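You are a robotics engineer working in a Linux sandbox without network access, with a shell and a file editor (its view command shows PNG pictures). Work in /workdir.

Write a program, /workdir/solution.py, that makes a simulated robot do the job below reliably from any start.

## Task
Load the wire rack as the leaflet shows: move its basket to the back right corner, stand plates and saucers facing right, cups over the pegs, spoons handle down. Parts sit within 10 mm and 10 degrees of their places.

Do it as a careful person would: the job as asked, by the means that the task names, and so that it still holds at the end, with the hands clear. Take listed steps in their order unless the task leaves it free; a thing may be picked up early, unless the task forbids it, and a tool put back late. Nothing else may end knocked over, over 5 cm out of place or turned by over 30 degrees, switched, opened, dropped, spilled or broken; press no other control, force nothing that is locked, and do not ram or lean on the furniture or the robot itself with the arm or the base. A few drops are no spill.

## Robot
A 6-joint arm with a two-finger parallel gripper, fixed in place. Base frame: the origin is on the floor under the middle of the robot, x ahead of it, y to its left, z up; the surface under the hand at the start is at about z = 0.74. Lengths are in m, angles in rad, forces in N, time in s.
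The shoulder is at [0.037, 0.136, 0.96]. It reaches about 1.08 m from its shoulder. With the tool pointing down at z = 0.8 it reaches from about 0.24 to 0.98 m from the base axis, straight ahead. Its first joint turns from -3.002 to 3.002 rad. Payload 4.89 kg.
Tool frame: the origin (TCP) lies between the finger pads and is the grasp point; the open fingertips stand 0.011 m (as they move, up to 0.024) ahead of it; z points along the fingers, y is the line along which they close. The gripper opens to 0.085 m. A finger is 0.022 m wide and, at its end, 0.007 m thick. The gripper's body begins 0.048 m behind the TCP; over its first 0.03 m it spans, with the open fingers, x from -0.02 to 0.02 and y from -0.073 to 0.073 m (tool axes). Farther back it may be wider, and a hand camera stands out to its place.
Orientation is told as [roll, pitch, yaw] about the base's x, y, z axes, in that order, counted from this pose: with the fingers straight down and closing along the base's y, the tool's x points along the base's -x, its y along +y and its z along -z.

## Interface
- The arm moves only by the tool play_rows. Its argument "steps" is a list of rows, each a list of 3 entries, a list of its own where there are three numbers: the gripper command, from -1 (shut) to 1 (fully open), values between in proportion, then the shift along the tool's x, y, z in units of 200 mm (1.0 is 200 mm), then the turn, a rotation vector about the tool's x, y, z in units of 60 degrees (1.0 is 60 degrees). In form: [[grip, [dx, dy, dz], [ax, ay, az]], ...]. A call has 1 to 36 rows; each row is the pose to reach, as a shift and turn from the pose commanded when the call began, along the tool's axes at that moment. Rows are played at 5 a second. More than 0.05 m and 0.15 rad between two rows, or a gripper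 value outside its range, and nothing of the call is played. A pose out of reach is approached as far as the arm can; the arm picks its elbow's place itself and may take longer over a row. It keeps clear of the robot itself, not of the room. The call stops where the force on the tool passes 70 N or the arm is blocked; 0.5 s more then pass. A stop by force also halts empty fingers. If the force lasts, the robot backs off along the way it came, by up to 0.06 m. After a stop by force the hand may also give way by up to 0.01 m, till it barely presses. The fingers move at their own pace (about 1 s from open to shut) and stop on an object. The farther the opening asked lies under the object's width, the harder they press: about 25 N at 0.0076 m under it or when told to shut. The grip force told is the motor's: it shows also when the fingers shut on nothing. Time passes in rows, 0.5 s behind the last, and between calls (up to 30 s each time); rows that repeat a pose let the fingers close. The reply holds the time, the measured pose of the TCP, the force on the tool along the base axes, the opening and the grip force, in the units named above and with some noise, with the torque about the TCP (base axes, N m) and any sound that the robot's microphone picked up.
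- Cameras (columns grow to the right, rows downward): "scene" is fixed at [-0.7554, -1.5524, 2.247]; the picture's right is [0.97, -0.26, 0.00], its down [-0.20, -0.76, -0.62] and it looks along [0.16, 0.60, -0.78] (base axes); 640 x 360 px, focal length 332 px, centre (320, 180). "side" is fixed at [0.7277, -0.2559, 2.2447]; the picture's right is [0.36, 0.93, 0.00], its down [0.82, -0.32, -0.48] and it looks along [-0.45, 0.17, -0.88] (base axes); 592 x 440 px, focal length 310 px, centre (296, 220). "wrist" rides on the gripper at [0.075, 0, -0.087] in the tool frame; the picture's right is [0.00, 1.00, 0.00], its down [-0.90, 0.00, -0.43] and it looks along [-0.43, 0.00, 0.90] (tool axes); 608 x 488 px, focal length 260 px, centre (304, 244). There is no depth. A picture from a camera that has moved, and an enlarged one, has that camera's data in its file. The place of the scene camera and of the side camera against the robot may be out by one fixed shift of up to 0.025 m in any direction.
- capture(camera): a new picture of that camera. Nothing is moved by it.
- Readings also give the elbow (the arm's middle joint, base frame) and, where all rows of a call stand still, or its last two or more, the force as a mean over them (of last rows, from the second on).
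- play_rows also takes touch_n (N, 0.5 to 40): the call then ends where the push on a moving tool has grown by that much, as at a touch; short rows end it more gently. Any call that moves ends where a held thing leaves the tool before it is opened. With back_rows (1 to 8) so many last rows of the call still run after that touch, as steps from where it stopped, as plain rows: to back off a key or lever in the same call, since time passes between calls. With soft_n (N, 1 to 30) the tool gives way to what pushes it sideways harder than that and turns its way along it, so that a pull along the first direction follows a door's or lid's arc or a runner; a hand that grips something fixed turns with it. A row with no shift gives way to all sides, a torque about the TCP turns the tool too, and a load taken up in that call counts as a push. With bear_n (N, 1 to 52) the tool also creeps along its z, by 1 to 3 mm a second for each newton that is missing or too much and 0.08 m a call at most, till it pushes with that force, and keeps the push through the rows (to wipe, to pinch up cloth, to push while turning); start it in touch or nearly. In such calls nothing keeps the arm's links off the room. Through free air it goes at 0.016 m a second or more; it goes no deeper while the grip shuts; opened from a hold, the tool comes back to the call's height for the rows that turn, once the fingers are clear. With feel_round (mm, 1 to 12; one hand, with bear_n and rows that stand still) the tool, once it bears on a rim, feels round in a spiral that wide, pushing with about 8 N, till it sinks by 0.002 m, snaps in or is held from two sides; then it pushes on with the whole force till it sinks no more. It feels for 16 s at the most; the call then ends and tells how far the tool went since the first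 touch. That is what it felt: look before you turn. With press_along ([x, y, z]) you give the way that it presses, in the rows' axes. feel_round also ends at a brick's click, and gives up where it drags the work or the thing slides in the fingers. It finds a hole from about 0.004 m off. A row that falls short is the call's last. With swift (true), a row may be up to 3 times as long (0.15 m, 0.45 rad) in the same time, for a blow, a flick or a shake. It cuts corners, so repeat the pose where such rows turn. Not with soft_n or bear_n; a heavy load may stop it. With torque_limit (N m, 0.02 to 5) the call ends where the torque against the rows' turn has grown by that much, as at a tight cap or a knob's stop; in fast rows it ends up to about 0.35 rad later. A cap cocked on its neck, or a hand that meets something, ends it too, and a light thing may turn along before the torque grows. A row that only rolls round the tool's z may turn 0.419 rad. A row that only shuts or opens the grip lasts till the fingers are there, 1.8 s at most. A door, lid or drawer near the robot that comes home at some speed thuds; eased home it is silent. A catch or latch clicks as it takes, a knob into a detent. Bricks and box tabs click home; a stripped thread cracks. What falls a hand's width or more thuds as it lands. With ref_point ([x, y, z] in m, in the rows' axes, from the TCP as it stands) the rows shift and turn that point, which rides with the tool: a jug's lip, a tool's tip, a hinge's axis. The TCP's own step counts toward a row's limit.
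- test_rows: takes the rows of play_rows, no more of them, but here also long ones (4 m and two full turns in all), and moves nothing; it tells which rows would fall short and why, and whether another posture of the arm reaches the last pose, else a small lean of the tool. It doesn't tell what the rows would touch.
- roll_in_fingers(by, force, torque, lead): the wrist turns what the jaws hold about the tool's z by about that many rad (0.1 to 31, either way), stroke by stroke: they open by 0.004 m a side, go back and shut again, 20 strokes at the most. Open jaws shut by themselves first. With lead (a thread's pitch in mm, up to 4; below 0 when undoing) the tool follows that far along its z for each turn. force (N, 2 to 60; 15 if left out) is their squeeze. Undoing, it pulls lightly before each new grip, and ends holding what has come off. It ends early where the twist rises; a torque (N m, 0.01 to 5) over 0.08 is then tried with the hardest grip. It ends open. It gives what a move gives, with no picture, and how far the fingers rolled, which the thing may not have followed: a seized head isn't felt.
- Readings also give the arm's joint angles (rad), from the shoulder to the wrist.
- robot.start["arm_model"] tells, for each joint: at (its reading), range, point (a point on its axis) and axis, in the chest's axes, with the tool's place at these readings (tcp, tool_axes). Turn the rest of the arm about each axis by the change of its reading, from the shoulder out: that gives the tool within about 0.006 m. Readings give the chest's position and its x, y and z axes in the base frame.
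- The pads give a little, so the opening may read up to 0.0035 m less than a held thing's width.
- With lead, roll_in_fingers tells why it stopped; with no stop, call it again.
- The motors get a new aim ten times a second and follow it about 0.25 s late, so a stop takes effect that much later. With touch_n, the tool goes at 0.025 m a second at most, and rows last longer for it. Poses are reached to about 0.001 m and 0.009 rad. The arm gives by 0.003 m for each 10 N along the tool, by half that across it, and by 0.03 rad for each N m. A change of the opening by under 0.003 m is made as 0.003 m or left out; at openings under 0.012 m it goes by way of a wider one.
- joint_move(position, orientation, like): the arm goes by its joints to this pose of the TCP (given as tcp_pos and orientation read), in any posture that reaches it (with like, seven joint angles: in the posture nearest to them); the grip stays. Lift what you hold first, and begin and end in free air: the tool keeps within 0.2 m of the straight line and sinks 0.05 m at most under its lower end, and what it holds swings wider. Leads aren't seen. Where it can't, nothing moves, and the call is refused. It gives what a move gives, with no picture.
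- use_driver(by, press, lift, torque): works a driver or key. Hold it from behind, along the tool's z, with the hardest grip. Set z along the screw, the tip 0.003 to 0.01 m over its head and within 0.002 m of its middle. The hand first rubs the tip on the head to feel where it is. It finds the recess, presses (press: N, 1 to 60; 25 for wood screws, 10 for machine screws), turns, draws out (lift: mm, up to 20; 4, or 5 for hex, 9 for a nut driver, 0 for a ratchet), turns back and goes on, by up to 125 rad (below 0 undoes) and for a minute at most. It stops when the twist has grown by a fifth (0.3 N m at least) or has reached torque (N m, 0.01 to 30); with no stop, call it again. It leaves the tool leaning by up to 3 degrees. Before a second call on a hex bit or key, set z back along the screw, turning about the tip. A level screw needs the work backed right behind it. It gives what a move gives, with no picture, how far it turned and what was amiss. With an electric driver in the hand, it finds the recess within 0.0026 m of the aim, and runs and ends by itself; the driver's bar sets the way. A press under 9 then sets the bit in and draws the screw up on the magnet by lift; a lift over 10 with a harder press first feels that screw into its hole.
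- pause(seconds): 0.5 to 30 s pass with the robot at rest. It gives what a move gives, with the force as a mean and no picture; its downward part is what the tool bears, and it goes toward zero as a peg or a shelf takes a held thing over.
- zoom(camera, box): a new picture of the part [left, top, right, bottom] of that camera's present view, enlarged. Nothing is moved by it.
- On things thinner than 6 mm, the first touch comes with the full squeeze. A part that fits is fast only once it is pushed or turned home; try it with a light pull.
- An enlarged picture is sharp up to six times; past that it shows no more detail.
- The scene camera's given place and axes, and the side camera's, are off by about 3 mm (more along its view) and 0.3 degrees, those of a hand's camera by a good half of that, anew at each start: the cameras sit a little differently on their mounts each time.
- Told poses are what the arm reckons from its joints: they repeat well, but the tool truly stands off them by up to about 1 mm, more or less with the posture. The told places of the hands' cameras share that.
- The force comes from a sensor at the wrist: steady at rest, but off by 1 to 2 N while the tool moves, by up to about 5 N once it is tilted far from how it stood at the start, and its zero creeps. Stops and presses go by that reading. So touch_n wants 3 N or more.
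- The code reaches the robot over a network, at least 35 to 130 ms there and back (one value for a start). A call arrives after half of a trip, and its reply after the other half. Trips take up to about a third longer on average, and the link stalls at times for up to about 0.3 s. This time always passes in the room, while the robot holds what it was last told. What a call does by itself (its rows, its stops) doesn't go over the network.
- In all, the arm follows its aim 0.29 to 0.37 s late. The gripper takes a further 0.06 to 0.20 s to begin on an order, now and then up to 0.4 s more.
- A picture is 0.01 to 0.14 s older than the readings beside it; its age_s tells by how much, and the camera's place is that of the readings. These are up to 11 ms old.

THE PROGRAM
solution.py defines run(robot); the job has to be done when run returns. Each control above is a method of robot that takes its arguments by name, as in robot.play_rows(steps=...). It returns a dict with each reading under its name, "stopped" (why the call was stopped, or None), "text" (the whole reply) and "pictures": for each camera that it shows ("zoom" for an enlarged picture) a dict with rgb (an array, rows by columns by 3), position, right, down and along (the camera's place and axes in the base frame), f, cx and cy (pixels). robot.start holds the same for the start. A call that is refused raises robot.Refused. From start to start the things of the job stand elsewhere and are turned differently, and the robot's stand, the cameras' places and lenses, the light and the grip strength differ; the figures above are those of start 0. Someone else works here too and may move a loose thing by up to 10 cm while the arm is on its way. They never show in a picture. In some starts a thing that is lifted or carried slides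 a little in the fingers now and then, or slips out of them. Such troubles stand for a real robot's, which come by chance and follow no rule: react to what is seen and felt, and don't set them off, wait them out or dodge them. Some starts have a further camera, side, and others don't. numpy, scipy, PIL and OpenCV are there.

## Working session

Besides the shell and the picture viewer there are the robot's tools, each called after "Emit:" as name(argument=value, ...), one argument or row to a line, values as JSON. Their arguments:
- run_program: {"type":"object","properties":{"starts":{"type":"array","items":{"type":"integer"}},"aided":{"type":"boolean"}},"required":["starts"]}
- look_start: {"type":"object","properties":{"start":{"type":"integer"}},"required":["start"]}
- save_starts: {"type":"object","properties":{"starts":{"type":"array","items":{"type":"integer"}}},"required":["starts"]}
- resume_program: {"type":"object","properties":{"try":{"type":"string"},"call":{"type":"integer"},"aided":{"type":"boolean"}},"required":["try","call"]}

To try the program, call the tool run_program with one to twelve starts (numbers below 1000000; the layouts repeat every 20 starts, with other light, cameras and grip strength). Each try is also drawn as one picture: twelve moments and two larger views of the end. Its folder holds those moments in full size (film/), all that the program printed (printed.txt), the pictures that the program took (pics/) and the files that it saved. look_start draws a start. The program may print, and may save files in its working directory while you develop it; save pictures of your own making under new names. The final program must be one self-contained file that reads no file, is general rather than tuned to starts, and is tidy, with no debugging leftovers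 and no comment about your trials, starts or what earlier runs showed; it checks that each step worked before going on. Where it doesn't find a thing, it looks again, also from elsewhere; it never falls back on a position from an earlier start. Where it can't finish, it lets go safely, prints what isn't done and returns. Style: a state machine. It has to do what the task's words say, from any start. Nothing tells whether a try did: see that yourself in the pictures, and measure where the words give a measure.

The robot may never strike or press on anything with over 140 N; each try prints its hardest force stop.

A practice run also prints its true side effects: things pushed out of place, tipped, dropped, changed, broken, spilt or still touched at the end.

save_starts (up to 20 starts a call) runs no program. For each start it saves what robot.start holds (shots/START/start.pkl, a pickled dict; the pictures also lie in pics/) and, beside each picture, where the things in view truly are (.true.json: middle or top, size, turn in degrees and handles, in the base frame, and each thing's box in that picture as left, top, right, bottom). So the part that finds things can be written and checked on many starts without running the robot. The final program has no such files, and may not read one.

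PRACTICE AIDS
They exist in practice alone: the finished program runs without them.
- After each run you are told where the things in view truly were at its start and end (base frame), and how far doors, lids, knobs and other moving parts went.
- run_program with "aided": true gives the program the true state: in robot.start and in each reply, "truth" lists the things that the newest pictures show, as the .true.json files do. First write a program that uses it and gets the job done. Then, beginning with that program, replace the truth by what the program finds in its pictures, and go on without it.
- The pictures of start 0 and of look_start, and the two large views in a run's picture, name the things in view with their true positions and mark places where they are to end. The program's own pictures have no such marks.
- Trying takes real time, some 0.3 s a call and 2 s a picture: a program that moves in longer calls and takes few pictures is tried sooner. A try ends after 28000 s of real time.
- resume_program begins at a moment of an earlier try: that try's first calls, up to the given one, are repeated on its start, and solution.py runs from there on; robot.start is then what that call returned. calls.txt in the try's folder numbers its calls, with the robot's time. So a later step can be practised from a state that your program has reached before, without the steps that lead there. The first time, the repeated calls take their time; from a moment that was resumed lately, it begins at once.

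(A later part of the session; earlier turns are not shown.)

```bash
cd /workdir && cat dev/parts/55_bench.py dev/parts/70_machine.py
```

```text
# ---------------------------------------------------------------- what is known of the bench

TABLE_Z = 740.0
BOARD = 22.0  # thickness of the board under the rack
SAFE = 188.0  # height that clears all that stands in or beside the rack


class Place:
    """Where the leaflet wants one part, in the rack's frame, and what is known to be there."""

    def __init__(self, label, skill, where, holder=None):
        self.label, self.skill, self.where = label, skill, where
        self.holder = holder  # the place of the part that this one stands in
        self.left = None  # the pose in which a part was let go here
        self.thing = None  # the pose in which it was last seen here
        self.good, self.checked, self.tries = False, False, 0


class Load:
    """The part in the hand: its pose in the tool's frame, where the tool took it, and the way out."""

    def __init__(self, part, pose, source, way):
        self.part, self.pose, self.source, self.way = part, pose, source, way
        self.as_gripped, self.troubles = pose, 0


class Bench:
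    """The arm, the rack and the things round it."""

    def __init__(self, robot):
        self.arm = Arm(robot)
        self.rack, self.places, self.loose, self.load = None, [], {}, None

    @property
    def yaw(self):
        return heading(self.rack.x)

    def obstacles(self, but=None):
        """Points on all that is known to stand about, except the thing at the pose `but`."""
        things = [(place.skill.part, place.thing) for place in self.places if place.thing]
        things += [(part, pose) for part, poses in self.loose.items() for pose in poses]
        return np.concatenate([self.rack @ RACK_HULL] + [
            pose @ part.hull for part, pose in things if but is None or distance(pose, but) > 15])

    def roomiest(self, tools, gap, but=None, enough=8):
        """The first of the tool poses with enough room round the hand, else the one with the most."""
        points, best, most = self.obstacles(but), None, 0.5
        for tool in filter(wrist_allows, tools):
            room = min(clearance(tool + EZ * lift, gap, points) for lift in (0, 20))
            if room >= enough:
                return tool
            if room > most:
                best, most = tool, room
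        if best is None:
            raise Trouble('there is no room for the hand')
        return best

    def raised(self, tool):
        """The pose lifted till the hand and its load are over everything."""
        points = hand_corners(self.arm.gap)
        if self.load:
            points = np.concatenate([points, self.load.pose @ self.load.part.hull])
        return within_reach(tool + EZ * max(self.rack.p[2] + SAFE - (tool @ points)[:, 2].min(), 0))

    def travel(self, tool, gap=None):
        """Go up, over and down to a pose."""
        start, end = self.raised(self.arm.tool), self.raised(tool)
        if angle_between(start.z, end.z) > 30:
            start, end = start + EZ * 20, end + EZ * 20
        if self.load:
            self.arm.move(start, end, tool, step=25, turn_step=6)
            return
        if distance(start, self.arm.tool) > 1:
            self.arm.move(start, rest=0)
        self.arm.move(end, tool, gap=gap)

    def look(self, eye, target, width=None, yaw=0):
        """A picture from `eye` of `target`, both in the rack's frame."""
        eye, target = self.rack @ eye, self.rack @ target
        self.travel(within_reach(self.arm.aimed(eye, target, self.yaw + yaw)))
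        return self.arm.picture(target, width)

    def survey(self):
        """Find the rack, and learn from it how the camera sits on the hand."""
        arm, bearing = self.arm, heading(self.arm.tool.p)
        arm.move(arm.tool + EZ * max(TABLE_Z + 400 - arm.tool.p[2], 0), rest=0)
        for angle, reach in ((bearing / 2, 430), (bearing, 480), (0, 520), (-30, 430), (35, 400)):
            way = level((0, 0, TABLE_Z), angle)
            arm.move(arm.aimed(way @ (reach, 0, 590), way @ (reach + 250, 0, 0), angle), gap=85)
            self.rack, agreement = search_rack(arm.picture(), TABLE_Z + BOARD)
            if agreement < 0.28 or not 400 < np.hypot(*self.rack.p[:2]) < 900:
                continue
            views = [self.look(eye, (0, eye[1] * -0.2, 20), yaw=yaw) for eye, yaw in (
                ((0, 70, 330), -90), ((-50, 230, 340), 0), ((-60, 0, 350), 0),
                ((-50, -230, 330), 0), ((0, -70, 330), 90))]
            self.rack, arm.mount = calibrate(views, self.rack)
            if fit(views, lambda eye: [FRAME_MARKS], self.rack, (1, 1, 0, 0, 0, 1))[1] > 0.2:
                return
        self.rack = None
        raise Trouble('it is not to be seen')

    def follow_rack(self):
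        """Take up a small shift of the rack."""
        pose, agreement = fit([self.arm.picture()], rack_outline, self.rack, (2, 2, 0, 0, 0, 0.5), (5, 3, 2, 1.5))
        if agreement > 0.15:
            self.rack = pose
# ---------------------------------------------------------------- the state machine

MOST_TRIES = 8  # for one place
LIMIT = (8.0, 8.0)  # shift and turn that still leave a margin to what the task allows
EMPTY = 1.5  # opening of fingers that hold nothing


def leaflet(bench):
    """The places in the leaflet's order; the outer spoons go first, which leaves room for the hand."""
    plate, saucer = DishSkill(bench, PLATE), DishSkill(bench, SAUCER)
    cup, spoon = CupSkill(bench, CUP), SpoonSkill(bench, SPOON)
    basket = Place('basket', BasketSkill(bench, BASKET), Pose((104, -85, SEAT + BASKET.height)))
    return (
        [basket]
        + [Place(f'plate {k + 1}', plate, on_edge((-58, TINES[k] - 3.5, 98), 13)) for k in range(3)]
        + [Place(f'saucer {k + 1}', saucer, on_edge((-58, TINES[k + 3] - 6, 87), 13)) for k in range(3)]
        + [Place(f'cup {k + 1}', cup, Pose((x, y, SEAT)))
           for k, (x, y) in enumerate([(85, 126), (85, 36), (5, -126), (-85, -126)])]
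        + [Place(f'spoon {k + 1}', spoon,
                 basket.where @ Pose((0, BASKET.holes[k], -BASKET_FLOOR), SPOON_UP) @ Pose(-SPOON.tip), basket)
           for k in (0, 3, 1, 2)])


class Loader:
    """Each state is a method that does its step and returns the next state, or None at the end."""

    def __init__(self, robot):
        self.bench = Bench(robot)
        self.arm, self.refused = self.bench.arm, robot.Refused
        self.places = self.bench.places = leaflet(self.bench)
        self.place = self.target = None

    def run(self):
        after_trouble = {self.survey: self.report, self.let_go: self.choose,
                         self.check: self.choose, self.finish: self.report}
        state = self.survey
        while state:
            try:
                state = state()
            except (Trouble, self.refused) as trouble:
                print(f'{self.place.label if self.place else "rack"}: {trouble}')
                state = after_trouble.get(state, self.recover)

    def survey(self):
        self.bench.survey()
        return self.choose

    def choose(self):
        """Take the first place that is not in order; when there is none, look them all over."""
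        for self.place in self.places:
            if not self.place.good and self.place.tries < MOST_TRIES:
                self.place.tries += 1
                return self.check_holder if self.place.holder else self.find
        for self.place in self.places:
            if self.place.thing and not self.place.checked:
                return self.check
        return self.finish

    def check_holder(self):
        holder = self.place.holder
        self.examine(holder)
        if not holder.thing:
            self.place.tries += 2
            raise Trouble(f'the {holder.label} is not there to take it')
        return self.find if holder.good or holder.tries >= MOST_TRIES else self.choose

    def find(self):
        """The thing to pick: the one that sits badly in the place, or else a loose one."""
        skill, self.target = self.place.skill, self.place.thing
        if self.target:
            return self.pick
        placed = [place.thing for place in self.places if place.thing]
        for attempt in range(3):
            found = [pose for pose in skill.find(attempt) if all(distance(pose, other) > 15 for other in placed)]
            self.bench.loose[skill.part] = found
            if found:
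                self.target = found.pop(0)
                return self.pick
        self.place.tries += 3
        raise Trouble('none is to be seen')

    def pick(self):
        for place in self.places:
            place.checked = False
        self.place.skill.pick(self.target)
        self.place.thing = self.place.left = None
        return self.lift

    def lift(self):
        self.place.skill.lift()
        return self.put

    def put(self):
        self.place.skill.put(self.place)
        return self.check

    def check(self):
        self.place.checked = True
        if self.place.left:
            self.examine(self.place)
        return self.choose

    def examine(self, place):
        """Measure the thing in the place; look from elsewhere before it counts as missing or as moved."""
        skill, settled = place.skill, place.good
        most = LIMIT if settled or place.tries > MOST_TRIES / 2 else skill.tolerance
        found, good = [], False
        for attempt in range(2):
            found = skill.examine(place, attempt) or found
            good = bool(found) and np.all(np.less(skill.part.error(found[0], skill.goal(place)), most))
            if good or found and not settled:
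                break
        place.thing, place.good = found[0] if found else None, good

    def recover(self):
        """What is still held gets one more try, and is then put back."""
        load = self.bench.load
        if load and self.arm.gap > EMPTY:
            load.troubles += 1
            if load.troubles == 1 and distance(self.arm.tool, load.source) > 20:
                return self.put
            if load.troubles <= 2:
                return self.put_back
        return self.let_go

    def put_back(self):
        self.place.skill.put_back()
        return self.let_go

    def let_go(self):
        if self.bench.load:
            self.place.skill.release(self.place, max(self.place.skill.gap, min(self.arm.gap + 12, 85)))
        self.arm.move(self.bench.raised(self.arm.tool), step=15)
        return self.check

    def finish(self):
        self.arm.move(self.bench.raised(self.arm.tool + EZ * 80))
        return self.report

    def report(self):
        undone = [place.label for place in self.places if not place.good]
        print('Not done: ' + ', '.join(undone) if undone else 'The rack is loaded.')


def run(robot):
    Loader(robot).run()
```

```bash
cd /workdir && cat dev/parts/60_skills.py
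```

```text
# ---------------------------------------------------------------- finding and handling the parts

class Skill:
    """How one kind of part is found, picked, put in its place and checked there."""
    gap = 0.0  # opening of the fingers round the part
    hover = 40.0  # distance from the grasp at the last look
    tolerance = (5.0, 6.0)  # shift and turn beyond which a part just placed is set again
    slides = grid(span(6, 1.5), span(1.5, 1.5), np.arange(-3, 20, 1.5))  # looked for in the hand

    def __init__(self, bench, part):
        self.bench, self.arm, self.part = bench, bench.arm, part

    def goal(self, place):
        return self.bench.rack @ place.where

    def scan(self, views, poses, reach, step, count, apart):
        """Search round poses that are given in the rack's frame."""
        rack = self.bench.rack
        shifts = grid(span(reach[0], step), span(reach[1], step), [0]) @ rack.R.T
        return search(views, self.part.looks, [rack @ pose for pose in poses], shifts, step, count, apart)

    def confirmed(self, views, found, least, slack=None):
        """Those of the found poses that score well and whose outline fits, made exact, best first."""
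        fits = [fit(views, self.part.outline, pose, slack or self.part.standing, (6, 4, 2.5, 1.5))
                for score, pose in found if score > least]
        poses = []
        for pose, agreement in sorted(fits, key=lambda item: -item[1]):
            if agreement > self.part.sure and all(distance(pose, other) > 18 for other in poses):
                poses.append(pose)
        return poses

    def sight(self, pose):
        """A close picture of the thing."""
        return self.arm.picture(pose @ self.part.hull.mean(0), np.ptp(self.part.hull, axis=0).max() + 30)

    def seen(self, pose):
        """The thing's pose in a new picture from here."""
        pose, agreement = fit([self.sight(pose)], self.part.outline, pose, self.part.standing, (6, 4, 2.5, 1.5))
        if agreement < self.part.sure:
            raise Trouble('it is no longer where it was seen')
        return pose

    def pick(self, pose):
        """Hover over the thing till it is seen where it is expected, then grip it."""
        arm = self.arm
        for look in range(4):
            tool = self.grasp(pose)
            over = tool - tool.z * self.hover
            if not look or angle_between(tool.x, arm.tool.x) > 20:
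                self.bench.travel(over - tool.z * 30, self.gap)
            arm.move(over, step=15, rest=3)
            before, pose = pose, self.seen(pose)
            if distance(pose, before) < 3:
                self.reach(pose @ before.inv @ tool)
                return self.close(pose, self.way_out(pose))
        raise Trouble('it does not keep still')

    def reach(self, tool):
        """Put the open fingers round the thing."""
        arm = self.arm
        arm.move(tool - tool.z * self.hover, step=10)
        if arm.feel(tool, 5, arm.weigh()) and distance(arm.tool, tool) > 3:
            raise Trouble('the fingers met something on their way down')

    def close(self, pose, way):
        self.arm.move(gap=0, rest=2)
        self.bench.load = Load(self.part, self.arm.tool.inv @ pose, self.arm.tool, way)
        self.check_grip()

    def check_grip(self):
        if not self.part.width[0] < self.arm.gap < self.part.width[1]:
            raise Trouble('the fingers do not hold it as they should')

    def lift(self):
        self.arm.move(self.arm.tool + self.bench.load.way, step=12, rest=0)
        self.check_grip()

    def in_hand(self):
        """Look how the thing sits in the fingers, and where the rack is; return the thing's pose."""
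        self.check_grip()
        tool, load = self.arm.tool, self.bench.load
        views = [self.sight(tool @ load.pose)]
        pose = search(views, self.part.outline, [tool @ load.as_gripped], self.slides @ tool.R.T, 1.5)[0][1]
        pose, agreement = fit(views, self.part.outline, pose, self.part.held, (4, 3, 2, 1.5))
        if agreement > self.part.sure:
            load.pose = tool.inv @ pose
        self.bench.follow_rack()
        return tool @ load.pose

    def seat(self, tool, up, doubt=7):
        """Lower the held thing along a line till it rests, within `doubt` of this pose of the tool."""
        arm = self.arm
        free = arm.weigh()
        if not (arm.feel(tool + up * doubt, 5, free) or arm.feel(tool - up * (doubt + 2), 1.5, free)):
            raise Trouble('nothing took the thing up where it should rest')
        if (arm.tool.p - tool.p) @ up > doubt + 7:
            raise Trouble('the thing met something on its way down')
        arm.move(arm.tool + up * 0.25 * max((arm.force - free) @ up - 1, 0))

    def put_back(self):
        """Lower the held thing where it was taken."""
        arm, load = self.arm, self.bench.load
        if distance(arm.tool, load.source) > np.linalg.norm(load.way) + 20:
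            self.bench.travel(load.source + load.way)
        arm.feel(load.source, 3, arm.weigh())

    def release(self, place, gap):
        """Open the fingers, and note the thing if it is left at its place."""
        pose, self.bench.load = self.arm.tool @ self.bench.load.pose, None
        if np.hypot(*(pose.p - self.goal(place).p)[:2]) < 50:
            place.left = pose
        self.arm.move(gap=gap, rest=2)


class BasketSkill(Skill):
    gap, tolerance = 35.0, (2.0, 1.5)

    def find(self, attempt):
        eye = [(-60, 0, 380), (-60, 150, 420), (-60, -200, 420)][attempt]
        views, found = [self.bench.look(eye, (0, eye[1], 0))], []
        for foot in (SEAT, 0)[:attempt + 1]:
            poses = [level((0, eye[1], foot + BASKET.height), yaw) for yaw in range(-90, 90, 6)]
            found += self.scan(views, poses, (160, 220), 4, 4, 6)
        return self.confirmed(views, found, 1.5)[:1]

    def grasp(self, pose):
        tools = [pose @ level((0, 0, 0), yaw) @ BASKET.grasp for yaw in (0, 180)]
        return self.bench.roomiest(sorted(tools, key=lambda tool: tool.x @ self.bench.rack.x), self.gap, but=pose)

    def way_out(self, pose):
        return EZ * 90

    def put(self, place):
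        arm, bench = self.arm, self.bench
        bench.travel(bench.raised(self.goal(place) @ BASKET.grasp))
        self.in_hand()
        tools = [self.goal(place) @ level((0, 0, 0), yaw) @ bench.load.pose.inv for yaw in (0, 180)]
        tool = max(tools, key=lambda tool: tool.x @ arm.tool.x)
        arm.move(tool + EZ * 160, tool + EZ * 90, step=20)
        self.seat(tool, EZ)
        self.release(place, self.gap)

    def examine(self, place, attempt):
        target = place.where.p
        views = [self.bench.look(target + [(-40, 0, 200), (-90, -30, 200)][attempt], target, 190)]
        self.bench.follow_rack()
        poses = [place.where @ level((0, 0, 0), yaw) for yaw in span(16, 4)]
        return self.confirmed(views, self.scan(views, poses, (30, 40), 2, 2, 4), 1.3)


class DishSkill(Skill):
    gap, hover, tolerance = 24.0, 45.0, (6.0, 6.5)
    slides = np.array([(0, 0, 7.0)])  # how far a dish slid along the fingers hardly shows, but is felt

    def find(self, attempt):
        y, middle = [(170, 320), (230, 320), (-90, 50)][attempt]
        views = [self.bench.look((x, y, 300), (-30, middle - 10, 110), 250) for x in (-130, 0)]
        foot = 7.5 if middle > 180 else 23
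        poses = [on_edge((-30, middle, self.part.radius + foot), lean) for lean in range(-12 if attempt else 9, 24, 7)]
        found = self.confirmed(views, self.scan(views, poses, (100, 130), 2.5, 3, 20), 0.55)
        return sorted(found, key=lambda pose: pose.p @ self.bench.rack.y)

    def grasp(self, pose):
        return top_up(pose) @ self.part.grasp

    def way_out(self, pose):
        return unit(top_up(pose).y + 0.6 * EZ) * 100

    def put(self, place):
        """Slide the dish down between two pairs of tines, then lean it on the pair behind it."""
        arm, bench = self.arm, self.bench
        entry = on_edge(place.where.p + (0, self.part.slot_offset, 1), 7)
        up = bench.rack.R @ unit(EZ + EY * TINE_LEAN)
        bench.travel(self.grasp(bench.rack @ entry) + up * 175)
        now = top_up(self.in_hand())
        entry = bench.rack @ entry
        tool = entry @ now.inv @ arm.tool
        arm.move(tool + up * 175)
        self.seat(tool, up, doubt=14)
        foot = entry @ (0, 10 - self.part.radius, 0)
        arm.move(arm.tool.turned_about(foot, turn(bench.rack.x * -4.5)) + EZ, turn_step=1.5)
        self.release(place, 22)
        arm.move(arm.tool - arm.tool.z * 45, step=15, rest=0)

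    def examine(self, place, attempt):
        target = place.where.p + EZ * 25
        views = [self.bench.look(target + (x, [-120, -70][attempt], 185), target, 170) for x in (-70, 50)]
        poses = [on_edge(place.where.p + EY * (lean - 13) * 0.6, lean) for lean in range(-17, 20, 5)]
        found = self.confirmed(views, self.scan(views, poses, (10, 10), 2, 3, 5), 0.5)
        return [pose for pose in found if abs((self.goal(place).inv @ pose.p)[2] - 4) < 18]


class CupSkill(Skill):
    gap, hover = 70.0, 48.0

    def find(self, attempt):
        y, height, feet = [(-310, 350, [0]), (-360, 440, [0, -BOARD]), (-40, 440, [SEAT, 0])][attempt]
        views, found = [self.bench.look((x, y + aside, height), (50, y, 0)) for x, aside in ((20, 40), (-30, -40))], []
        for foot in feet:
            found += self.scan(views, [Pose((20, y - 30, foot))], (240, 200), 3, 6, 45)
        return sorted(self.confirmed(views, found, 1.1),
                      key=lambda pose: pose.p @ (self.bench.rack.x - 2 * self.bench.rack.y))

    def tools(self, pose):
        cup = Pose(pose.p, swing(EZ, pose.z))
        return [cup @ level((0, 0, 0), self.bench.yaw + yaw) @ CUP.grasp for yaw in sorted(range(-180, 180, 15), key=abs)]

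    def grasp(self, pose):
        return self.bench.roomiest(self.tools(pose), 63, but=pose, enough=12)

    def reach(self, tool):
        room = clearance(tool, 63, self.bench.obstacles(but=tool @ CUP.grasp.inv))
        self.arm.opening = min(self.gap, 63 + room)
        super().reach(tool)

    def close(self, pose, way):
        now, tool = self.seen(pose), self.arm.tool
        if distance(now, pose) > 5:
            raise Trouble('it has moved between the fingers')
        super().close(Pose(now.p - tool.y * ((now.p - tool.p) @ tool.y), tool.R @ DOWN), way)

    def way_out(self, pose):
        return EZ * 60

    def put(self, place):
        arm, bench = self.arm, self.bench
        bench.travel(bench.roomiest(self.tools(self.goal(place)), 62, enough=15) + EZ * 120)
        now = self.in_hand()
        tool = arm.tool.turned_about(now.p, swing(now.z, EZ)) + (self.goal(place).p - now.p)
        arm.move(tool + EZ * 85, step=12)
        self.seat(tool, EZ)
        self.release(place, 62)
        arm.move(arm.tool + EZ * 50, step=15, rest=0)

    def examine(self, place, attempt):
        target = place.where @ (0, 0, 45)
        views = [self.bench.look(target + (x, y, 240), target, 110) for x, y in
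                 [((0, -60), (-50, 10)), ((20, 40), (-60, -60))][attempt]]
        return self.confirmed(views, self.scan(views, [place.where], (35, 35), 2, 1, 45), 0.95, CUP.seated)


class SpoonSkill(Skill):
    """A lying spoon is taken by its neck and let into its hole from the front, where it comes to
    face the front. It is then taken by its bowl, turned round and set on its handle."""
    gap, hover, tolerance = 18.0, 35.0, (6.5, 6.5)

    def find(self, attempt):
        rack = self.bench.rack
        eye, width = [((-120, -315, 290), 240), ((-40, -315, 340), None), ((-140, -250, 340), None)][attempt]
        views = [self.bench.look(eye, (eye[0] + 35, eye[1], 0), width)]
        shifts = grid(span(220, 4), span(150, 4), [0]) @ rack.R.T
        bowls = search(views, lambda eye: SPOON.bowl_patches, [rack @ Pose((0, -345, 14))], shifts, 4, 160, 3)
        poses = [level((0, 0, 0), yaw) @ Pose(-SPOON.bowl) for yaw in range(0, 360, 3)]
        found = search(views, SPOON.looks, poses, np.array([pose.p for _, pose in bowls]), 3, 6, 25)
        return sorted(self.confirmed(views, found, 0.8), key=lambda pose: pose.p @ rack.y)

    def grasp(self, pose):
        neck = pose @ Pose((8, 0, 0))
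        tools = [neck @ Pose(R=turn(EX * roll) @ turn(EY * 35) @ DOWN) @ Pose((0, 0, -20))
                 for roll in (0, 6, -6, 12, -12, 18, -18)]
        return self.bench.roomiest(tools, self.gap, but=pose, enough=5)

    def way_out(self, pose):
        return EZ * 40

    def in_hole(self, place):
        """The spoon's pose when it stands upright in the middle of the hole, as the basket is now."""
        basket = place.holder.thing
        basket = level(basket.p, self.bench.yaw + wrap(heading(basket.x) - self.bench.yaw, 180))
        return basket @ place.holder.where.inv @ place.where

    def pick(self, pose):
        """A standing spoon is gripped so that the closing fingers bring it to the middle of its hole."""
        if pose.x[2] < 0.7:
            return super().pick(pose)
        bench, bowl = self.bench, pose @ SPOON.bowl
        hole = self.in_hole(next(place for place in bench.places if place.thing is pose)).p

        def straightened(face):
            up = unit(pose.x - face * (pose.x @ face))
            return Pose(bowl + face * ((hole - bowl) @ face) - up * SPOON.bowl[0],
                        np.column_stack([up, np.cross(face, up), face]))

        faces = [turn(EZ * yaw) @ bench.rack.x for yaw in sorted(range(0, 360, 10), key=lambda yaw: abs(wrap(yaw, 180)))]
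        tool = bench.roomiest([straightened(face) @ SPOON.bowl_grasp @ level((aside, 0, 0), flip)
                               for face in faces if angle_between(face, pose.z) < 35
                               for flip in (0, 180) for aside in (0, 2.5, -2.5, 5, -5)], 48, enough=3)
        bench.travel(tool - tool.z * self.hover, 48)
        self.reach(tool)
        pose = straightened(tool.y * np.sign(tool.y @ pose.z))
        self.close(pose, (hole - pose @ (-20, 0, 0)) * [1, 1, 0] + EZ * 30)

    def put(self, place):
        if self.bench.load.pose.x[2] < -0.9:
            self.stand(place)
        else:
            self.insert(place)

    def insert(self, place):
        """Let the spoon down along itself, turned and tilted so that the hand clears what stands about."""
        arm, bench, held = self.arm, self.bench, self.bench.load.pose
        hole = self.in_hole(place) @ Pose(SPOON.tip + EX * BASKET_FLOOR)
        outward = np.sign((hole.p - place.holder.thing.p) @ hole.y)
        tools = []
        for lift, tilt, yaw in grid([4, 8], [0, 8], [0, 8, -8, 16, 24]):
            spoon = hole @ level((0, 0, 0), tilt * outward) @ Pose(R=turn(EX * (180 + yaw)))
            lowest = (spoon @ held.inv @ hand_corners(12.5)[:8])[:, 2].min()
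            tools.append(spoon @ held.inv + spoon.x * (hole.p[2] + lift - lowest))
        tool = bench.roomiest(tools, 12.5, enough=3.5)
        up = (tool @ held).x
        bench.travel(tool + up * 85)
        self.check_grip()
        free = arm.weigh()
        for offset in np.array([(0, 0, 0), (0, 0, 6), (0, 0, -6), (0, 4, 0), (0, -4, 0)]) @ hole.R.T:
            arm.move(tool + offset + up * 72, step=10)
            if not arm.feel(tool + offset + up * 42, 2.5, free):
                break
            arm.move(arm.tool + up * 12, step=10)
        else:
            raise Trouble('the spoon does not find its hole')
        if arm.feel(tool + offset, 5, free) and arm.tool.p[2] > tool.p[2] + 15:
            raise Trouble('the spoon does not go down into its hole')
        self.release(place, 12.5)
        arm.move(arm.tool + unit(-tool.z * [1, 1, 0]) * 14, step=5, rest=0)

    def stand(self, place):
        """Turn the lifted spoon in its hole and set it down, leaning a little away from its neighbour."""
        arm, held, goal = self.arm, self.bench.load.pose, self.in_hole(place)
        now = arm.tool @ held
        upright = arm.tool.turned_about(now.p, swing(now.x, EZ)) + (goal.p + EZ * 30 - now.p)
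        twist = lean_and_yaw(goal @ held.inv)[1] - lean_and_yaw(upright)[1]
        arm.move(upright, step=8, turn_step=3)
        arm.move(*(upright.turned_about(goal.p, turn(EZ * twist * share)) for share in (0.25, 0.5, 0.75, 1)))
        self.check_grip()
        neighbour = min((self.goal(other) for other in self.bench.places if other.skill is self and other is not place),
                        key=lambda pose: distance(pose, goal))
        leaning = goal.turned_about(goal @ SPOON.tip, turn(np.cross(EZ, unit(goal.p - neighbour.p)) * 2.5))
        self.seat(leaning @ held.inv, EZ)
        self.release(place, 32)
        arm.move(arm.tool + EZ * 35, step=10, rest=0)

    def examine(self, place, attempt):
        """Both faces have the same outline, so the search keeps near the turn in which it was let go."""
        bench, goal = self.bench, self.in_hole(place)
        target = bench.rack.inv @ (goal @ (40, 0, 0))
        views = [bench.look(target + offset, target, 85) for offset in
                 [((-150, -90, 160), (-170, 0, 165), (-130, 80, 175)),
                  ((-190, -50, 160), (-110, -110, 170), (-110, 20, 180))][attempt]]
        facing, poses = heading((place.thing or place.left).z) - heading(goal.z), []
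        for back, aside, twist in grid(span(12, 4), span(12, 4), span(60, 30)):
            R = turn((0, -back, aside)) @ turn(EX * (facing + twist))
            foot = SPOON.tip - R[:, 0] * BASKET_FLOOR * [0, 1, 1]
            poses.append(goal @ Pose(foot, R) @ Pose(-SPOON.tip))
        shifts = grid([0], span(7.5, 1.5), span(7.5, 1.5)) @ goal.R.T
        found = search(views, SPOON.top_outline, poses, shifts, 1.5, 3, 3)
        fits = [fit(views, SPOON.top_outline, pose, SPOON.upright, (2.5, 2, 1.5)) for _, pose in found]
        pose, agreement = max(fits, key=lambda item: item[1])
        return [pose] if agreement > SPOON.sure_upright else []
```

```bash
cd /workdir && cat dev/build.py dev/logger.py dev/trace.py dev/resume.py dev/r.py dev/dv.py
```

```text
"""python3 dev/build.py [extra.py ...]: dev/sol.py = parts; solution.py = parts + extras"""
import glob, sys
src = '\n\n'.join(open(f).read().strip('\n') + '\n' for f in sorted(glob.glob('/workdir/dev/parts/*.py')))
open('/workdir/dev/sol.py', 'w').write(src)
if len(sys.argv) > 1:
    open('/workdir/solution.py', 'w').write('\n\n'.join([src] + [open('/workdir/dev/' + f).read() for f in sys.argv[1:] if f != 'final']))
import pickle as _pickle, sys as _sys, traceback as _tb
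LOG = []
class _Spy:
    def __init__(s, robot): s._r = robot; s.start = robot.start; s.Refused = robot.Refused; s.truth = robot.start.get('truth'); s.t = 0; s.n = 0
    def __getattr__(s, name):
        f = getattr(s._r, name)
        def call(**kw):
            r = f(**kw); s.truth = r.get('truth', s.truth); s.t = r.get('t', s.t); s.n += 1; return r
        return call
_view_of = Arm.view_of
def _logged(self, picture):
    import inspect
    tag = getattr(self, 'tag', None) or '/'.join(f.function for f in inspect.stack()[1:6] if f.function not in ('picture', 'run', '<listcomp>', 'look'))
    LOG.append(dict(tag=tag, picture=dict(picture, rgb=cv2.imencode('.png', picture['rgb'])[1]), tool=(self.tool.p, self.tool.R), gap=self.gap, mount=self.mount,
                    truth=getattr(self.robot, 'truth', None), n=getattr(self.robot, 'n', 0)))
    return _view_of(self, picture)
Arm.view_of = _logged
def save_log(): _pickle.dump(LOG, open('log.pkl', 'wb'))
np.set_printoptions(precision=1, suppress=True, linewidth=160)
OUT = open('log.txt', 'w')
def note(*a): OUT.write(' '.join(str(x) for x in a) + '\n'); OUT.flush()
def _truth(B, name, p):
    c = [t for t in (B.arm.robot.truth or []) if name in t['name'] and 'cutlery' not in t['name']]
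    if not c: return '-'
    t = min(c, key=lambda t: np.linalg.norm(np.array(t['centre']) * 1000 - p))
    return f"T{(B.rack.inv @ (np.array(t['centre']) * 1000)).round().astype(int)} y{t['yaw'] - round(B.yaw):.0f} t{t['tilt']}"
def _centre(part, pose): return pose @ {'basket': (0, 0, -19), 'cup': (0, 0, 30), 'spoon': (0, 0, -1.5)}.get(part.name, (0, 0, 0))
def _desc(B, part, pose):
    l = B.rack.inv @ pose; c = _centre(part, pose)
    ang = {'basket': f'y{heading(l.x):.1f} t{angle_between(l.z, EZ):.1f}', 'cup': f't{angle_between(l.z, EZ):.1f}',
           'spoon': f'lean{np.degrees(l.x[:2]).round()} f{heading(l.z):.0f}' if l.x[2] > .5 else f'y{heading(l.x):.0f}'}.get(part.name, f'l{np.degrees(np.arcsin(np.clip(l.z[2], -1, 1))):.1f} y{heading(l.z):.0f}')
    return f'{(B.rack.inv @ c).round(1)} {ang} | {_truth(B, part.name, c)}'
_fit = fit; AGREE = []
def fit(*a, **k):
    r = _fit(*a, **k); AGREE.append(round(float(r[1]), 2)); return r
def _wrap(cls, name, after):
    f = getattr(cls, name)
    def g(self, *a, **k):
        r = f(self, *a, **k); after(self, r, *a); return r
    setattr(cls, name, g)
def _agree():
    s = str(AGREE[-6:]); AGREE.clear(); return s
_wrap(Loader, 'survey', lambda s, r: note('survey', s.bench.rack.p, round(s.bench.yaw, 2), s.arm.mount, _agree()))
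_wrap(Loader, 'find', lambda s, r: s.target is not s.place.thing and note(f'[{s.arm.robot.n}] {s.place.label} find', 1 + len(s.bench.loose[s.place.skill.part]), _desc(s.bench, s.place.skill.part, s.target), _agree()))
_wrap(Skill, 'close', lambda s, r, pose, way: note(f'  [{s.arm.robot.n}] took', round(s.arm.gap, 1), f'yaw{lean_and_yaw(s.arm.tool)[1] - s.bench.yaw:.0f}', _desc(s.bench, s.part, pose), _agree()))
_wrap(Skill, 'in_hand', lambda s, r: note('  hand', _desc(s.bench, s.part, r), _agree()))
_wrap(Bench, 'follow_rack', lambda s, r: note('  rack', s.rack.p, round(s.yaw, 2), AGREE[-1:]))
_wrap(Loader, 'examine', lambda s, r, p: note(f'[{s.arm.robot.n}] {p.label} exam', 'GOOD' if p.good else 'bad', _desc(s.bench, p.skill.part, p.thing or p.skill.goal(p)) if p.thing else 'NONE ' + _truth(s.bench, p.skill.part.name, p.skill.goal(p).p), _agree()))
_print = print
def print(*a):
    _print(*a); B = BENCH
    note(f'[{B.arm.robot.n}] TROUBLE' if ':' in a[0] else '', *a, B.rack and (B.rack.inv @ B.arm.tool.p), round(B.arm.gap, 1), _agree())
_move = Arm.move
def _mv(self, *a, **k):
    B = BENCH
    if B.rack: WAY.extend((LOADER.place and LOADER.place.label, (B.rack.inv @ w).p, (B.rack.inv @ w).R) for w in a)
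    r = _move(self, *a, **k)
    if VERBOSE and LOADER.place and 'spoon' in LOADER.place.label and (B.rack.inv @ self.tool.p)[2] < 215 and (B.rack.inv @ self.tool.p)[0] > 50:
        import inspect
        note(f'      [{self.robot.n}]', inspect.stack()[1].function, (B.rack.inv @ self.tool.p), round(self.gap, 1), self.force, 'B', _truth(B, 'basket', self.tool.p), 'S', _truth(B, 'spoon', self.tool.p))
    if r: note('    touch', (a[-1].p - self.tool.p).round(1), self.force)
    return r
Arm.move = _mv
_feel = Arm.feel
def _fl(self, goal, step, free):
    r = _feel(self, goal, step, free)
    if r: note('    felt', self.force - free)
    return r
Arm.feel = _fl
_vo = Arm.view_of
def _vo2(self, picture):
    v = _vo(self, picture); B = globals().get('BENCH')
    if B and B.rack: LOG[-1]['rack'] = (B.rack.p, B.rack.R); LOG[-1]['place'] = LOADER.place and LOADER.place.label
    return v
Arm.view_of = _vo2
WAY = []; VERBOSE = False
def run(robot):
    global BENCH, LOADER
    L = LOADER = Loader(_Spy(robot)); BENCH = L.bench
    try: L.run()
    finally: save_log(); _pickle.dump(WAY, open('way.pkl', 'wb'))
# resume helper: RESUME = dict(rack=(p, yaw), mount=[...], done=[labels], standing={label: facing})
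def run(robot):
    global BENCH, LOADER, VERBOSE
    VERBOSE = RESUME.get('verbose', True)
    spy = _Spy(robot); spy.start = dict(spy.pause(seconds=0.5), pictures=spy.capture(camera='wrist')['pictures'])
    L = LOADER = Loader(spy); B = BENCH = L.bench
    B.rack = level(*RESUME['rack']); L.arm.mount = np.array(RESUME['mount']); L.arm.opening = L.arm.gap
    for p in L.places:
        if any(p.label.startswith(d) for d in RESUME['done']):
            p.thing = p.left = B.rack @ p.where; p.good = True
    if RESUME.get('quick', True):
        _ex = Loader.examine
        Loader.examine = lambda s, p: None if p.good and p.label[:2] in ('pl', 'sa', 'cu') else _ex(s, p)
    L.survey = lambda: L.choose
    try: L.run()
    finally: save_log(); _pickle.dump(WAY, open('way.pkl', 'wb'))
RESUME = dict(rack=((637.6, 236.4, 763.2), 0.13), mount=[0.7, 0.1, 3.4, 0.1, 0, 0], done=['basket', 'plate', 'saucer', 'cup 1', 'cup 2', 'cup 3'])
import sys, os, pickle, glob, time, json
sys.path.insert(0,'/workdir/dev')
os.system('python3 /workdir/dev/build.py')
from sol import *
from mont import mont, pic
np.set_printoptions(precision=1, suppress=True, linewidth=160)
def view_of(r, mount=np.zeros(6)):
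    tool = Pose(np.array(r['tcp_pos'])*1000, Rotation.from_euler('xyz', r['orientation']).as_matrix() @ DOWN)
    v = View(pic(r), tool, r['finger_gap']*1000, mount); v.truth = r.get('truth'); return v
def draw(v, items, colours=((255,0,0),(0,255,0),(0,128,255),(255,0,255))):
    im = v.rgb.clip(0,255).astype(np.uint8).copy()
    for k, X in enumerate(items):
        for (u, w), s in zip(v.project(X)[0], v.sees(X)):
            if s: im[int(w):int(w)+1, max(int(u)-1,0):int(u)+2] = colours[k%4]; im[max(int(w)-1,0):int(w)+2, int(u)] = colours[k%4]
    return im
def true(truth, name): return [dict(t, c=np.array(t['centre'])*1000) for t in truth if name in t['name']]
def load(run, start=None):
    d = glob.glob(f'/workdir/runs/{run:03d}_start{"*" if start is None else start}')[0]
    L = pickle.load(open(d + '/log.pkl', 'rb'))
    return L
def V(e, mount=None):
    p = dict(e['picture']); p['rgb'] = cv2.imdecode(p['rgb'], 1)
    v = View(p, Pose(*e['tool']), e['gap'], e['mount'] if mount is None else mount); v.truth = e['truth']; v.tag = e['tag']; v.raw = p['rgb']; return v
def views(L, tag): return [V(e) for e in L if e['tag'] == tag]
from scipy.optimize import least_squares
def tpose(e, name, near):
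    c = true(e['truth'], name); return min(c, key=lambda t: np.linalg.norm(t['c'] - near)) if c else None
def overlay(v, outline, pose): return draw(v, [pose @ m.points for m in outline(pose.inv @ v.camera.p)])
```

```bash
cd /workdir && grep -v -E "^  rack|touch|felt|^      " runs/018_start11/log.txt | cut -c1-170; tail -5 runs/018_start11/printed.txt; ls runs/018_start11
```

```text
[6] cup 4 find 1 [ 117.4 -264.    30.2] t0.0 | T[ 118 -267   29] y-90 t0 [0.66]
  [14] took 51.2 yaw-45 [ 117.9 -265.1   29.8] t0.1 | T[ 118 -266   29] y-90 t0 [0.75, 0.89]
  hand [ -78.7 -121.7  161.4] t1.5 | T[ -83 -126  169] y0 t0 [0.67, 0.38]
[22] TROUBLE cup 4: nothing took the thing up where it should rest [ -91.5 -130.5   63.6] 51.2 []
  hand [ -78.5 -121.1  161.4] t1.2 | T[ -83 -126  169] y0 t0 [0.67, 0.41]
[29] TROUBLE cup 4: nothing took the thing up where it should rest [ -91.6 -130.1   63.7] 51.2 []
[41] cup 4 find 1 [ 118.5 -263.1   29.9] t0.0 | T[ 119 -265   29] y-90 t0 [0.65]
  [49] took 51.2 yaw-45 [ 119.9 -263.8   29.6] t0.3 | T[ 120 -264   29] y-90 t0 [0.81, 0.89]
  hand [ -84.2 -123.5  168. ] t0.1 | T[ -84 -126  169] y0 t0 [0.78, 0.41]
[68] cup 4 exam GOOD [ -85.4 -128.1   49.2] t0.4 | T[ -85 -129   49] y0 t0 [0.93]
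[71] basket exam GOOD [104.8 -84.6  82.2] y0.0 t0.0 | T[105 -87  81] y-90 t0 [0.43, 0.96, 0.97]
[73] spoon 1 find 3 [ -85.1 -395.8   11. ] y0 | T[ -85 -398   10] y0 t0 [0.99, 0.94, 0.99, 0.29, 0.38, 0.32]
  [81] took 6.8 yaw-0 [ -85.2 -395.7   11. ] y-0 | T[ -85 -397   10] y0 t0 [0.97]
[96] spoon 1 exam bad [111.2 -16.7  88.4] lean[11. -2.] f-172 | T[113 -19  88] y-13 t80 [0.88, 0.54, 0.48]
[99] basket exam GOOD [104.7 -84.7  82.1] y-0.4 t0.0 | T[104 -87  81] y-90 t0 [0.46, 0.92, 0.92]
  [104] took 6.8 yaw-90 [106.6 -17.3  88.1] lean[ 0. -2.] f180 | T[108 -17  89] y-94 t90 []
[123] spoon 1 exam bad [ 94.5 -17.6  89.2] lean[-5.  0.] f-0 | T[ 98 -19  89] y179 t84 [0.87, 0.69, 0.55]
[126] basket exam GOOD [104.5 -84.8  82.1] y-0.4 t0.0 | T[104 -87  81] y-90 t0 [0.45, 0.92, 0.92]
  [131] took 7.2 yaw90 [103.5 -17.6  89.3] lean[0. 0.] f-0 | T[105 -19  89] y-145 t90 []
[150] spoon 1 exam GOOD [104.  -14.2  89.7] lean[1. 4.] f2 | T[106 -16  89] y93 t90 [0.86, 0.88, 0.83]
[153] basket exam GOOD [104.6 -84.9  82. ] y-0.4 t0.0 | T[104 -87  81] y-90 t0 [0.48, 0.95, 0.94]
[155] spoon 4 find 3 [ -87.  -342.1   11. ] y0 | T[ -86 -344   10] y0 t0 [1.0, 0.96, 0.93, 0.33]
  [163] took 6.8 yaw-0 [ -86.8 -342.1   11. ] y0 | T[ -86 -342   11] y-1 t1 [1.0]
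[178] spoon 4 exam bad [ 110.1 -148.7   88.1] lean[10. -4.] f180 | T[ 112 -151   88] y-24 t80 [0.87, 0.91, 0.49]
[181] basket exam GOOD [104.7 -85.   82.1] y-0.3 t0.0 | T[106 -87  81] y-90 t0 [0.46, 0.88, 0.89]
  [186] took 7.2 yaw-90 [ 105.9 -148.6   87.9] lean[ 0. -4.] f180 | T[ 106 -154   89] y-92 t90 []
[205] spoon 4 exam bad [  94.1 -149.8   89.2] lean[-4.  1.] f-0 | T[  96 -151   89] y179 t84 [0.89, 0.67, 0.55]
[208] basket exam GOOD [104.7 -84.8  82.2] y-0.1 t0.0 | T[105 -87  81] y-90 t0 [0.44, 0.92, 0.92]
  [213] took 6.8 yaw90 [ 103.  -150.    89.3] lean[0. 1.] f-0 | T[ 103 -151   89] y0 t90 []
[232] spoon 4 exam bad [ 101.8 -154.9   89.4] lean[-0. -7.] f-3 | T[ 102 -158   89] y-96 t89 [0.88, 0.9, 0.89]
[235] basket exam GOOD [104.8 -84.8  82. ] y-0.1 t0.0 | T[105 -87  81] y-90 t0 [0.45, 0.95, 0.93]
  [240] took 6.8 yaw90 [ 103.2 -154.8   89.4] lean[ 0. -7.] f-0 | T[ 103 -158   89] y-90 t90 []
[259] spoon 4 exam bad [  94.  -155.7   89. ] lean[-5.  0.] f0 | T[  96 -156   89] y-165 t84 [0.87, 0.92, 0.76]
[262] basket exam GOOD [105.  -84.7  82.1] y-0.1 t0.0 | T[106 -87  81] y-90 t0 [0.43, 0.95, 0.95]
  [267] took 6.8 yaw90 [ 103.4 -155.6   89.1] lean[0. 0.] f-0 | T[ 105 -155   89] y-76 t90 []
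[284] spoon 4 exam bad [ 101.8 -152.9   89.3] lean[  1. -10.] f-2 | T[ 104 -157   89] y-95 t89 [0.89, 0.9, 0.92]
[287] basket exam GOOD [104.9 -84.9  82.2] y-0.1 t0.0 | T[105 -87  81] y-90 t0 [0.44, 0.92, 0.93]
  [292] took 6.8 yaw90 [ 103.3 -153.2   89.2] lean[ -0. -10.] f-0 | T[ 104 -157   89] y-92 t90 []
[311] spoon 4 exam bad [  94.2 -156.2   89.2] lean[-5. -0.] f-1 | T[  96 -158   89] y180 t84 [0.89, 0.74, 0.62]
[314] basket exam GOOD [104.9 -84.7  82.2] y-0.1 t0.0 | T[106 -87  81] y-90 t0 [0.43, 0.96, 0.96]
  [319] took 6.8 yaw90 [ 103.2 -155.9   89.3] lean[ 0. -0.] f-0 | T[ 103 -158   89] y0 t90 []
[338] spoon 4 exam bad [  94.4 -154.4   89.3] lean[-5. -6.] f-1 | T[  96 -158   89] y-143 t84 [0.89, 0.45, 0.55]
[341] basket exam GOOD [105.  -84.9  82.1] y-0.1 t0.0 | T[106 -87  81] y-90 t0 [0.46, 0.93, 0.93]
  [346] took 7.2 yaw90 [ 103.4 -154.8   89.4] lean[ 0. -6.] f-0 | T[ 105 -158   89] y-90 t90 []
[365] spoon 4 exam GOOD [ 101.8 -153.6   89.8] lean[ 1. -0.] f0 | T[ 105 -156   89] y164 t90 [0.92, 0.91, 0.88]
[368] basket exam GOOD [104.8 -84.8  82.2] y-0.1 t0.0 | T[105 -87  81] y-90 t0 [0.42, 0.91, 0.91]
[370] spoon 2 find 2 [ -86.9 -289.3   11. ] y0 | T[ -86 -291   10] y0 t0 [1.0, 0.91, 0.26]
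  [378] took 6.4 yaw0 [ -86.6 -289.2   11. ] y0 | T[ -87 -290   10] y0 t1 [0.97]
[393] spoon 2 exam bad [110.5 -56.4  87.6] lean[ 11. -11.] f179 | T[112 -58  87] y-44 t79 [0.87, 0.7, 0.53]
[396] basket exam GOOD [105.2 -84.8  82.2] y-0.0 t0.0 | T[106 -87  81] y-90 t0 [0.44, 0.88, 0.88]
  [401] took 6.8 yaw-90 [106.7 -56.1  87.4] lean[  0. -11.] f180 | T[108 -58  88] y-91 t90 []
[420] spoon 2 exam bad [101.1 -57.9  90.6] lean[ 1. -9.] f-2 | T[105 -63  89] y-96 t89 [0.79, 0.61, 0.55]
[423] basket exam GOOD [105.2 -85.   82.1] y-0.0 t0.0 | T[106 -87  81] y-90 t0 [0.43, 0.86, 0.86]
  [428] took 7.2 yaw90 [103.7 -58.2  90.5] lean[-0. -9.] f0 | T[105 -63  89] y-91 t90 []
[447] spoon 2 exam bad [ 95.9 -62.4  89.2] lean[-6. -0.] f2 | T[ 97 -65  89] y-180 t84 [0.81, 0.7, 0.73]
[450] basket exam GOOD [104.9 -84.9  82.2] y-0.0 t0.0 | T[106 -87  81] y-90 t0 [0.44, 0.85, 0.84]
  [455] took 7.2 yaw90 [103.4 -62.   89.2] lean[ 0. -0.] f0 | T[104 -64  89] y-124 t90 []
[474] spoon 2 exam GOOD [101.9 -61.8  89.9] lean[-1. -4.] f2 | T[103 -64  89] y-102 t89 [0.82, 0.82, 0.78]
[477] basket exam GOOD [104.8 -85.   82.2] y-0.1 t0.0 | T[106 -87  81] y-90 t0 [0.48, 0.88, 0.88]
[479] spoon 3 find 1 [ -86.4 -236.1   11. ] y0 | T[ -85 -238   10] y0 t0 [0.9, 0.33]
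  [487] took 7.2 yaw6 [ -85.7 -236.4   11. ] y0 | T[ -85 -236   10] y0 t1 [1.0]
[502] spoon 3 exam bad [ 110.5 -113.6   87.4] lean[10. 11.] f-171 | T[ 112 -115   87] y45 t78 [0.92, 0.91, 0.58]
[505] basket exam GOOD [104.8 -85.   82.2] y0.0 t0.0 | T[106 -87  81] y-90 t0 [0.44, 0.84, 0.83]
  [510] took 7.2 yaw-90 [ 106.4 -114.3   87.2] lean[ 0. 11.] f180 | T[ 106 -116   89] y89 t90 []
[529] spoon 3 exam bad [ 101.6 -109.5   89.9] lean[2. 7.] f2 | T[ 104 -110   89] y92 t90 [0.88, 0.64, 0.87]
[532] basket exam GOOD [105.2 -83.9  82.2] y0.0 t0.0 | T[106 -86  81] y-90 t0 [0.42, 0.78, 0.78]
  [537] took 6.8 yaw90 [ 103.7 -109.4   89.8] lean[-0.  7.] f-0 | T[ 105 -110   89] y93 t90 []
[556] spoon 3 exam bad [ 106.7 -106.7   89.8] lean[ 7. -1.] f0 | T[ 110 -110   89] y1 t95 [0.6, 0.89, 0.79]
[559] basket exam GOOD [105.1 -83.9  82.1] y-0.0 t0.0 | T[106 -86  81] y-90 t0 [0.47, 0.8, 0.8]
  [564] took 7.2 yaw90 [ 103.6 -106.8   89.1] lean[-0. -1.] f-0 | T[ 105 -110   89] y180 t90 []
[583] spoon 3 exam GOOD [ 102.5 -108.8   90.2] lean[1. 6.] f2 | T[ 105 -110   89] y94 t90 [0.88, 0.55, 0.89]
[586] basket exam GOOD [105.1 -84.1  82.2] y0.0 t0.0 | T[105 -86  81] y-90 t0 [0.43, 0.78, 0.79]
[598] spoon 1 exam bad [ 96.5 -14.6  88.3] lean[-9.  4.] f2 | T[ 98 -16  88] y163 t80 [0.82, 0.66, 0.63, 0.86, 0.58, 0.83]
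[601] basket exam GOOD [105.1 -84.   82.2] y0.1 t0.0 | T[106 -86  81] y-90 t0 [0.43, 0.78, 0.78]
  [606] took 6.8 yaw90 [103.5 -14.4  88.2] lean[0. 4.] f-0 | T[105 -15  89] y97 t90 []
[625] spoon 1 exam GOOD [100.5 -14.   90.2] lean[1. 4.] f2 | T[104 -15  89] y101 t89 [0.93, 0.92, 0.73]
[628] basket exam GOOD [105.1 -83.8  82.2] y0.0 t0.0 | T[106 -86  81] y-90 t0 [0.42, 0.77, 0.77]
[634] spoon 4 exam GOOD [ 101.4 -153.2   89.6] lean[2. 0.] f1 | T[ 105 -155   89] y-180 t90 [0.92, 0.92, 0.95]
[640] spoon 2 exam GOOD [ 95.2 -59.8  89.4] lean[-6. -5.] f-0 | T[ 97 -63  89] y-146 t84 [0.83, 0.55, 0.64]
[646] spoon 3 exam GOOD [ 102.5 -109.1   90.1] lean[1. 6.] f2 | T[ 105 -110   89] y94 t90 [0.89, 0.89, 0.61]
 The rack is loaded. [ 74.9 -19.6 329.4] 32.0 []
cup 4: nothing took the thing up where it should rest
cup 4: nothing took the thing up where it should rest
The rack is loaded.
calls.txt
film
film.png
log.pkl
log.txt
pics
printed.txt
solution.py
way.pkl
```

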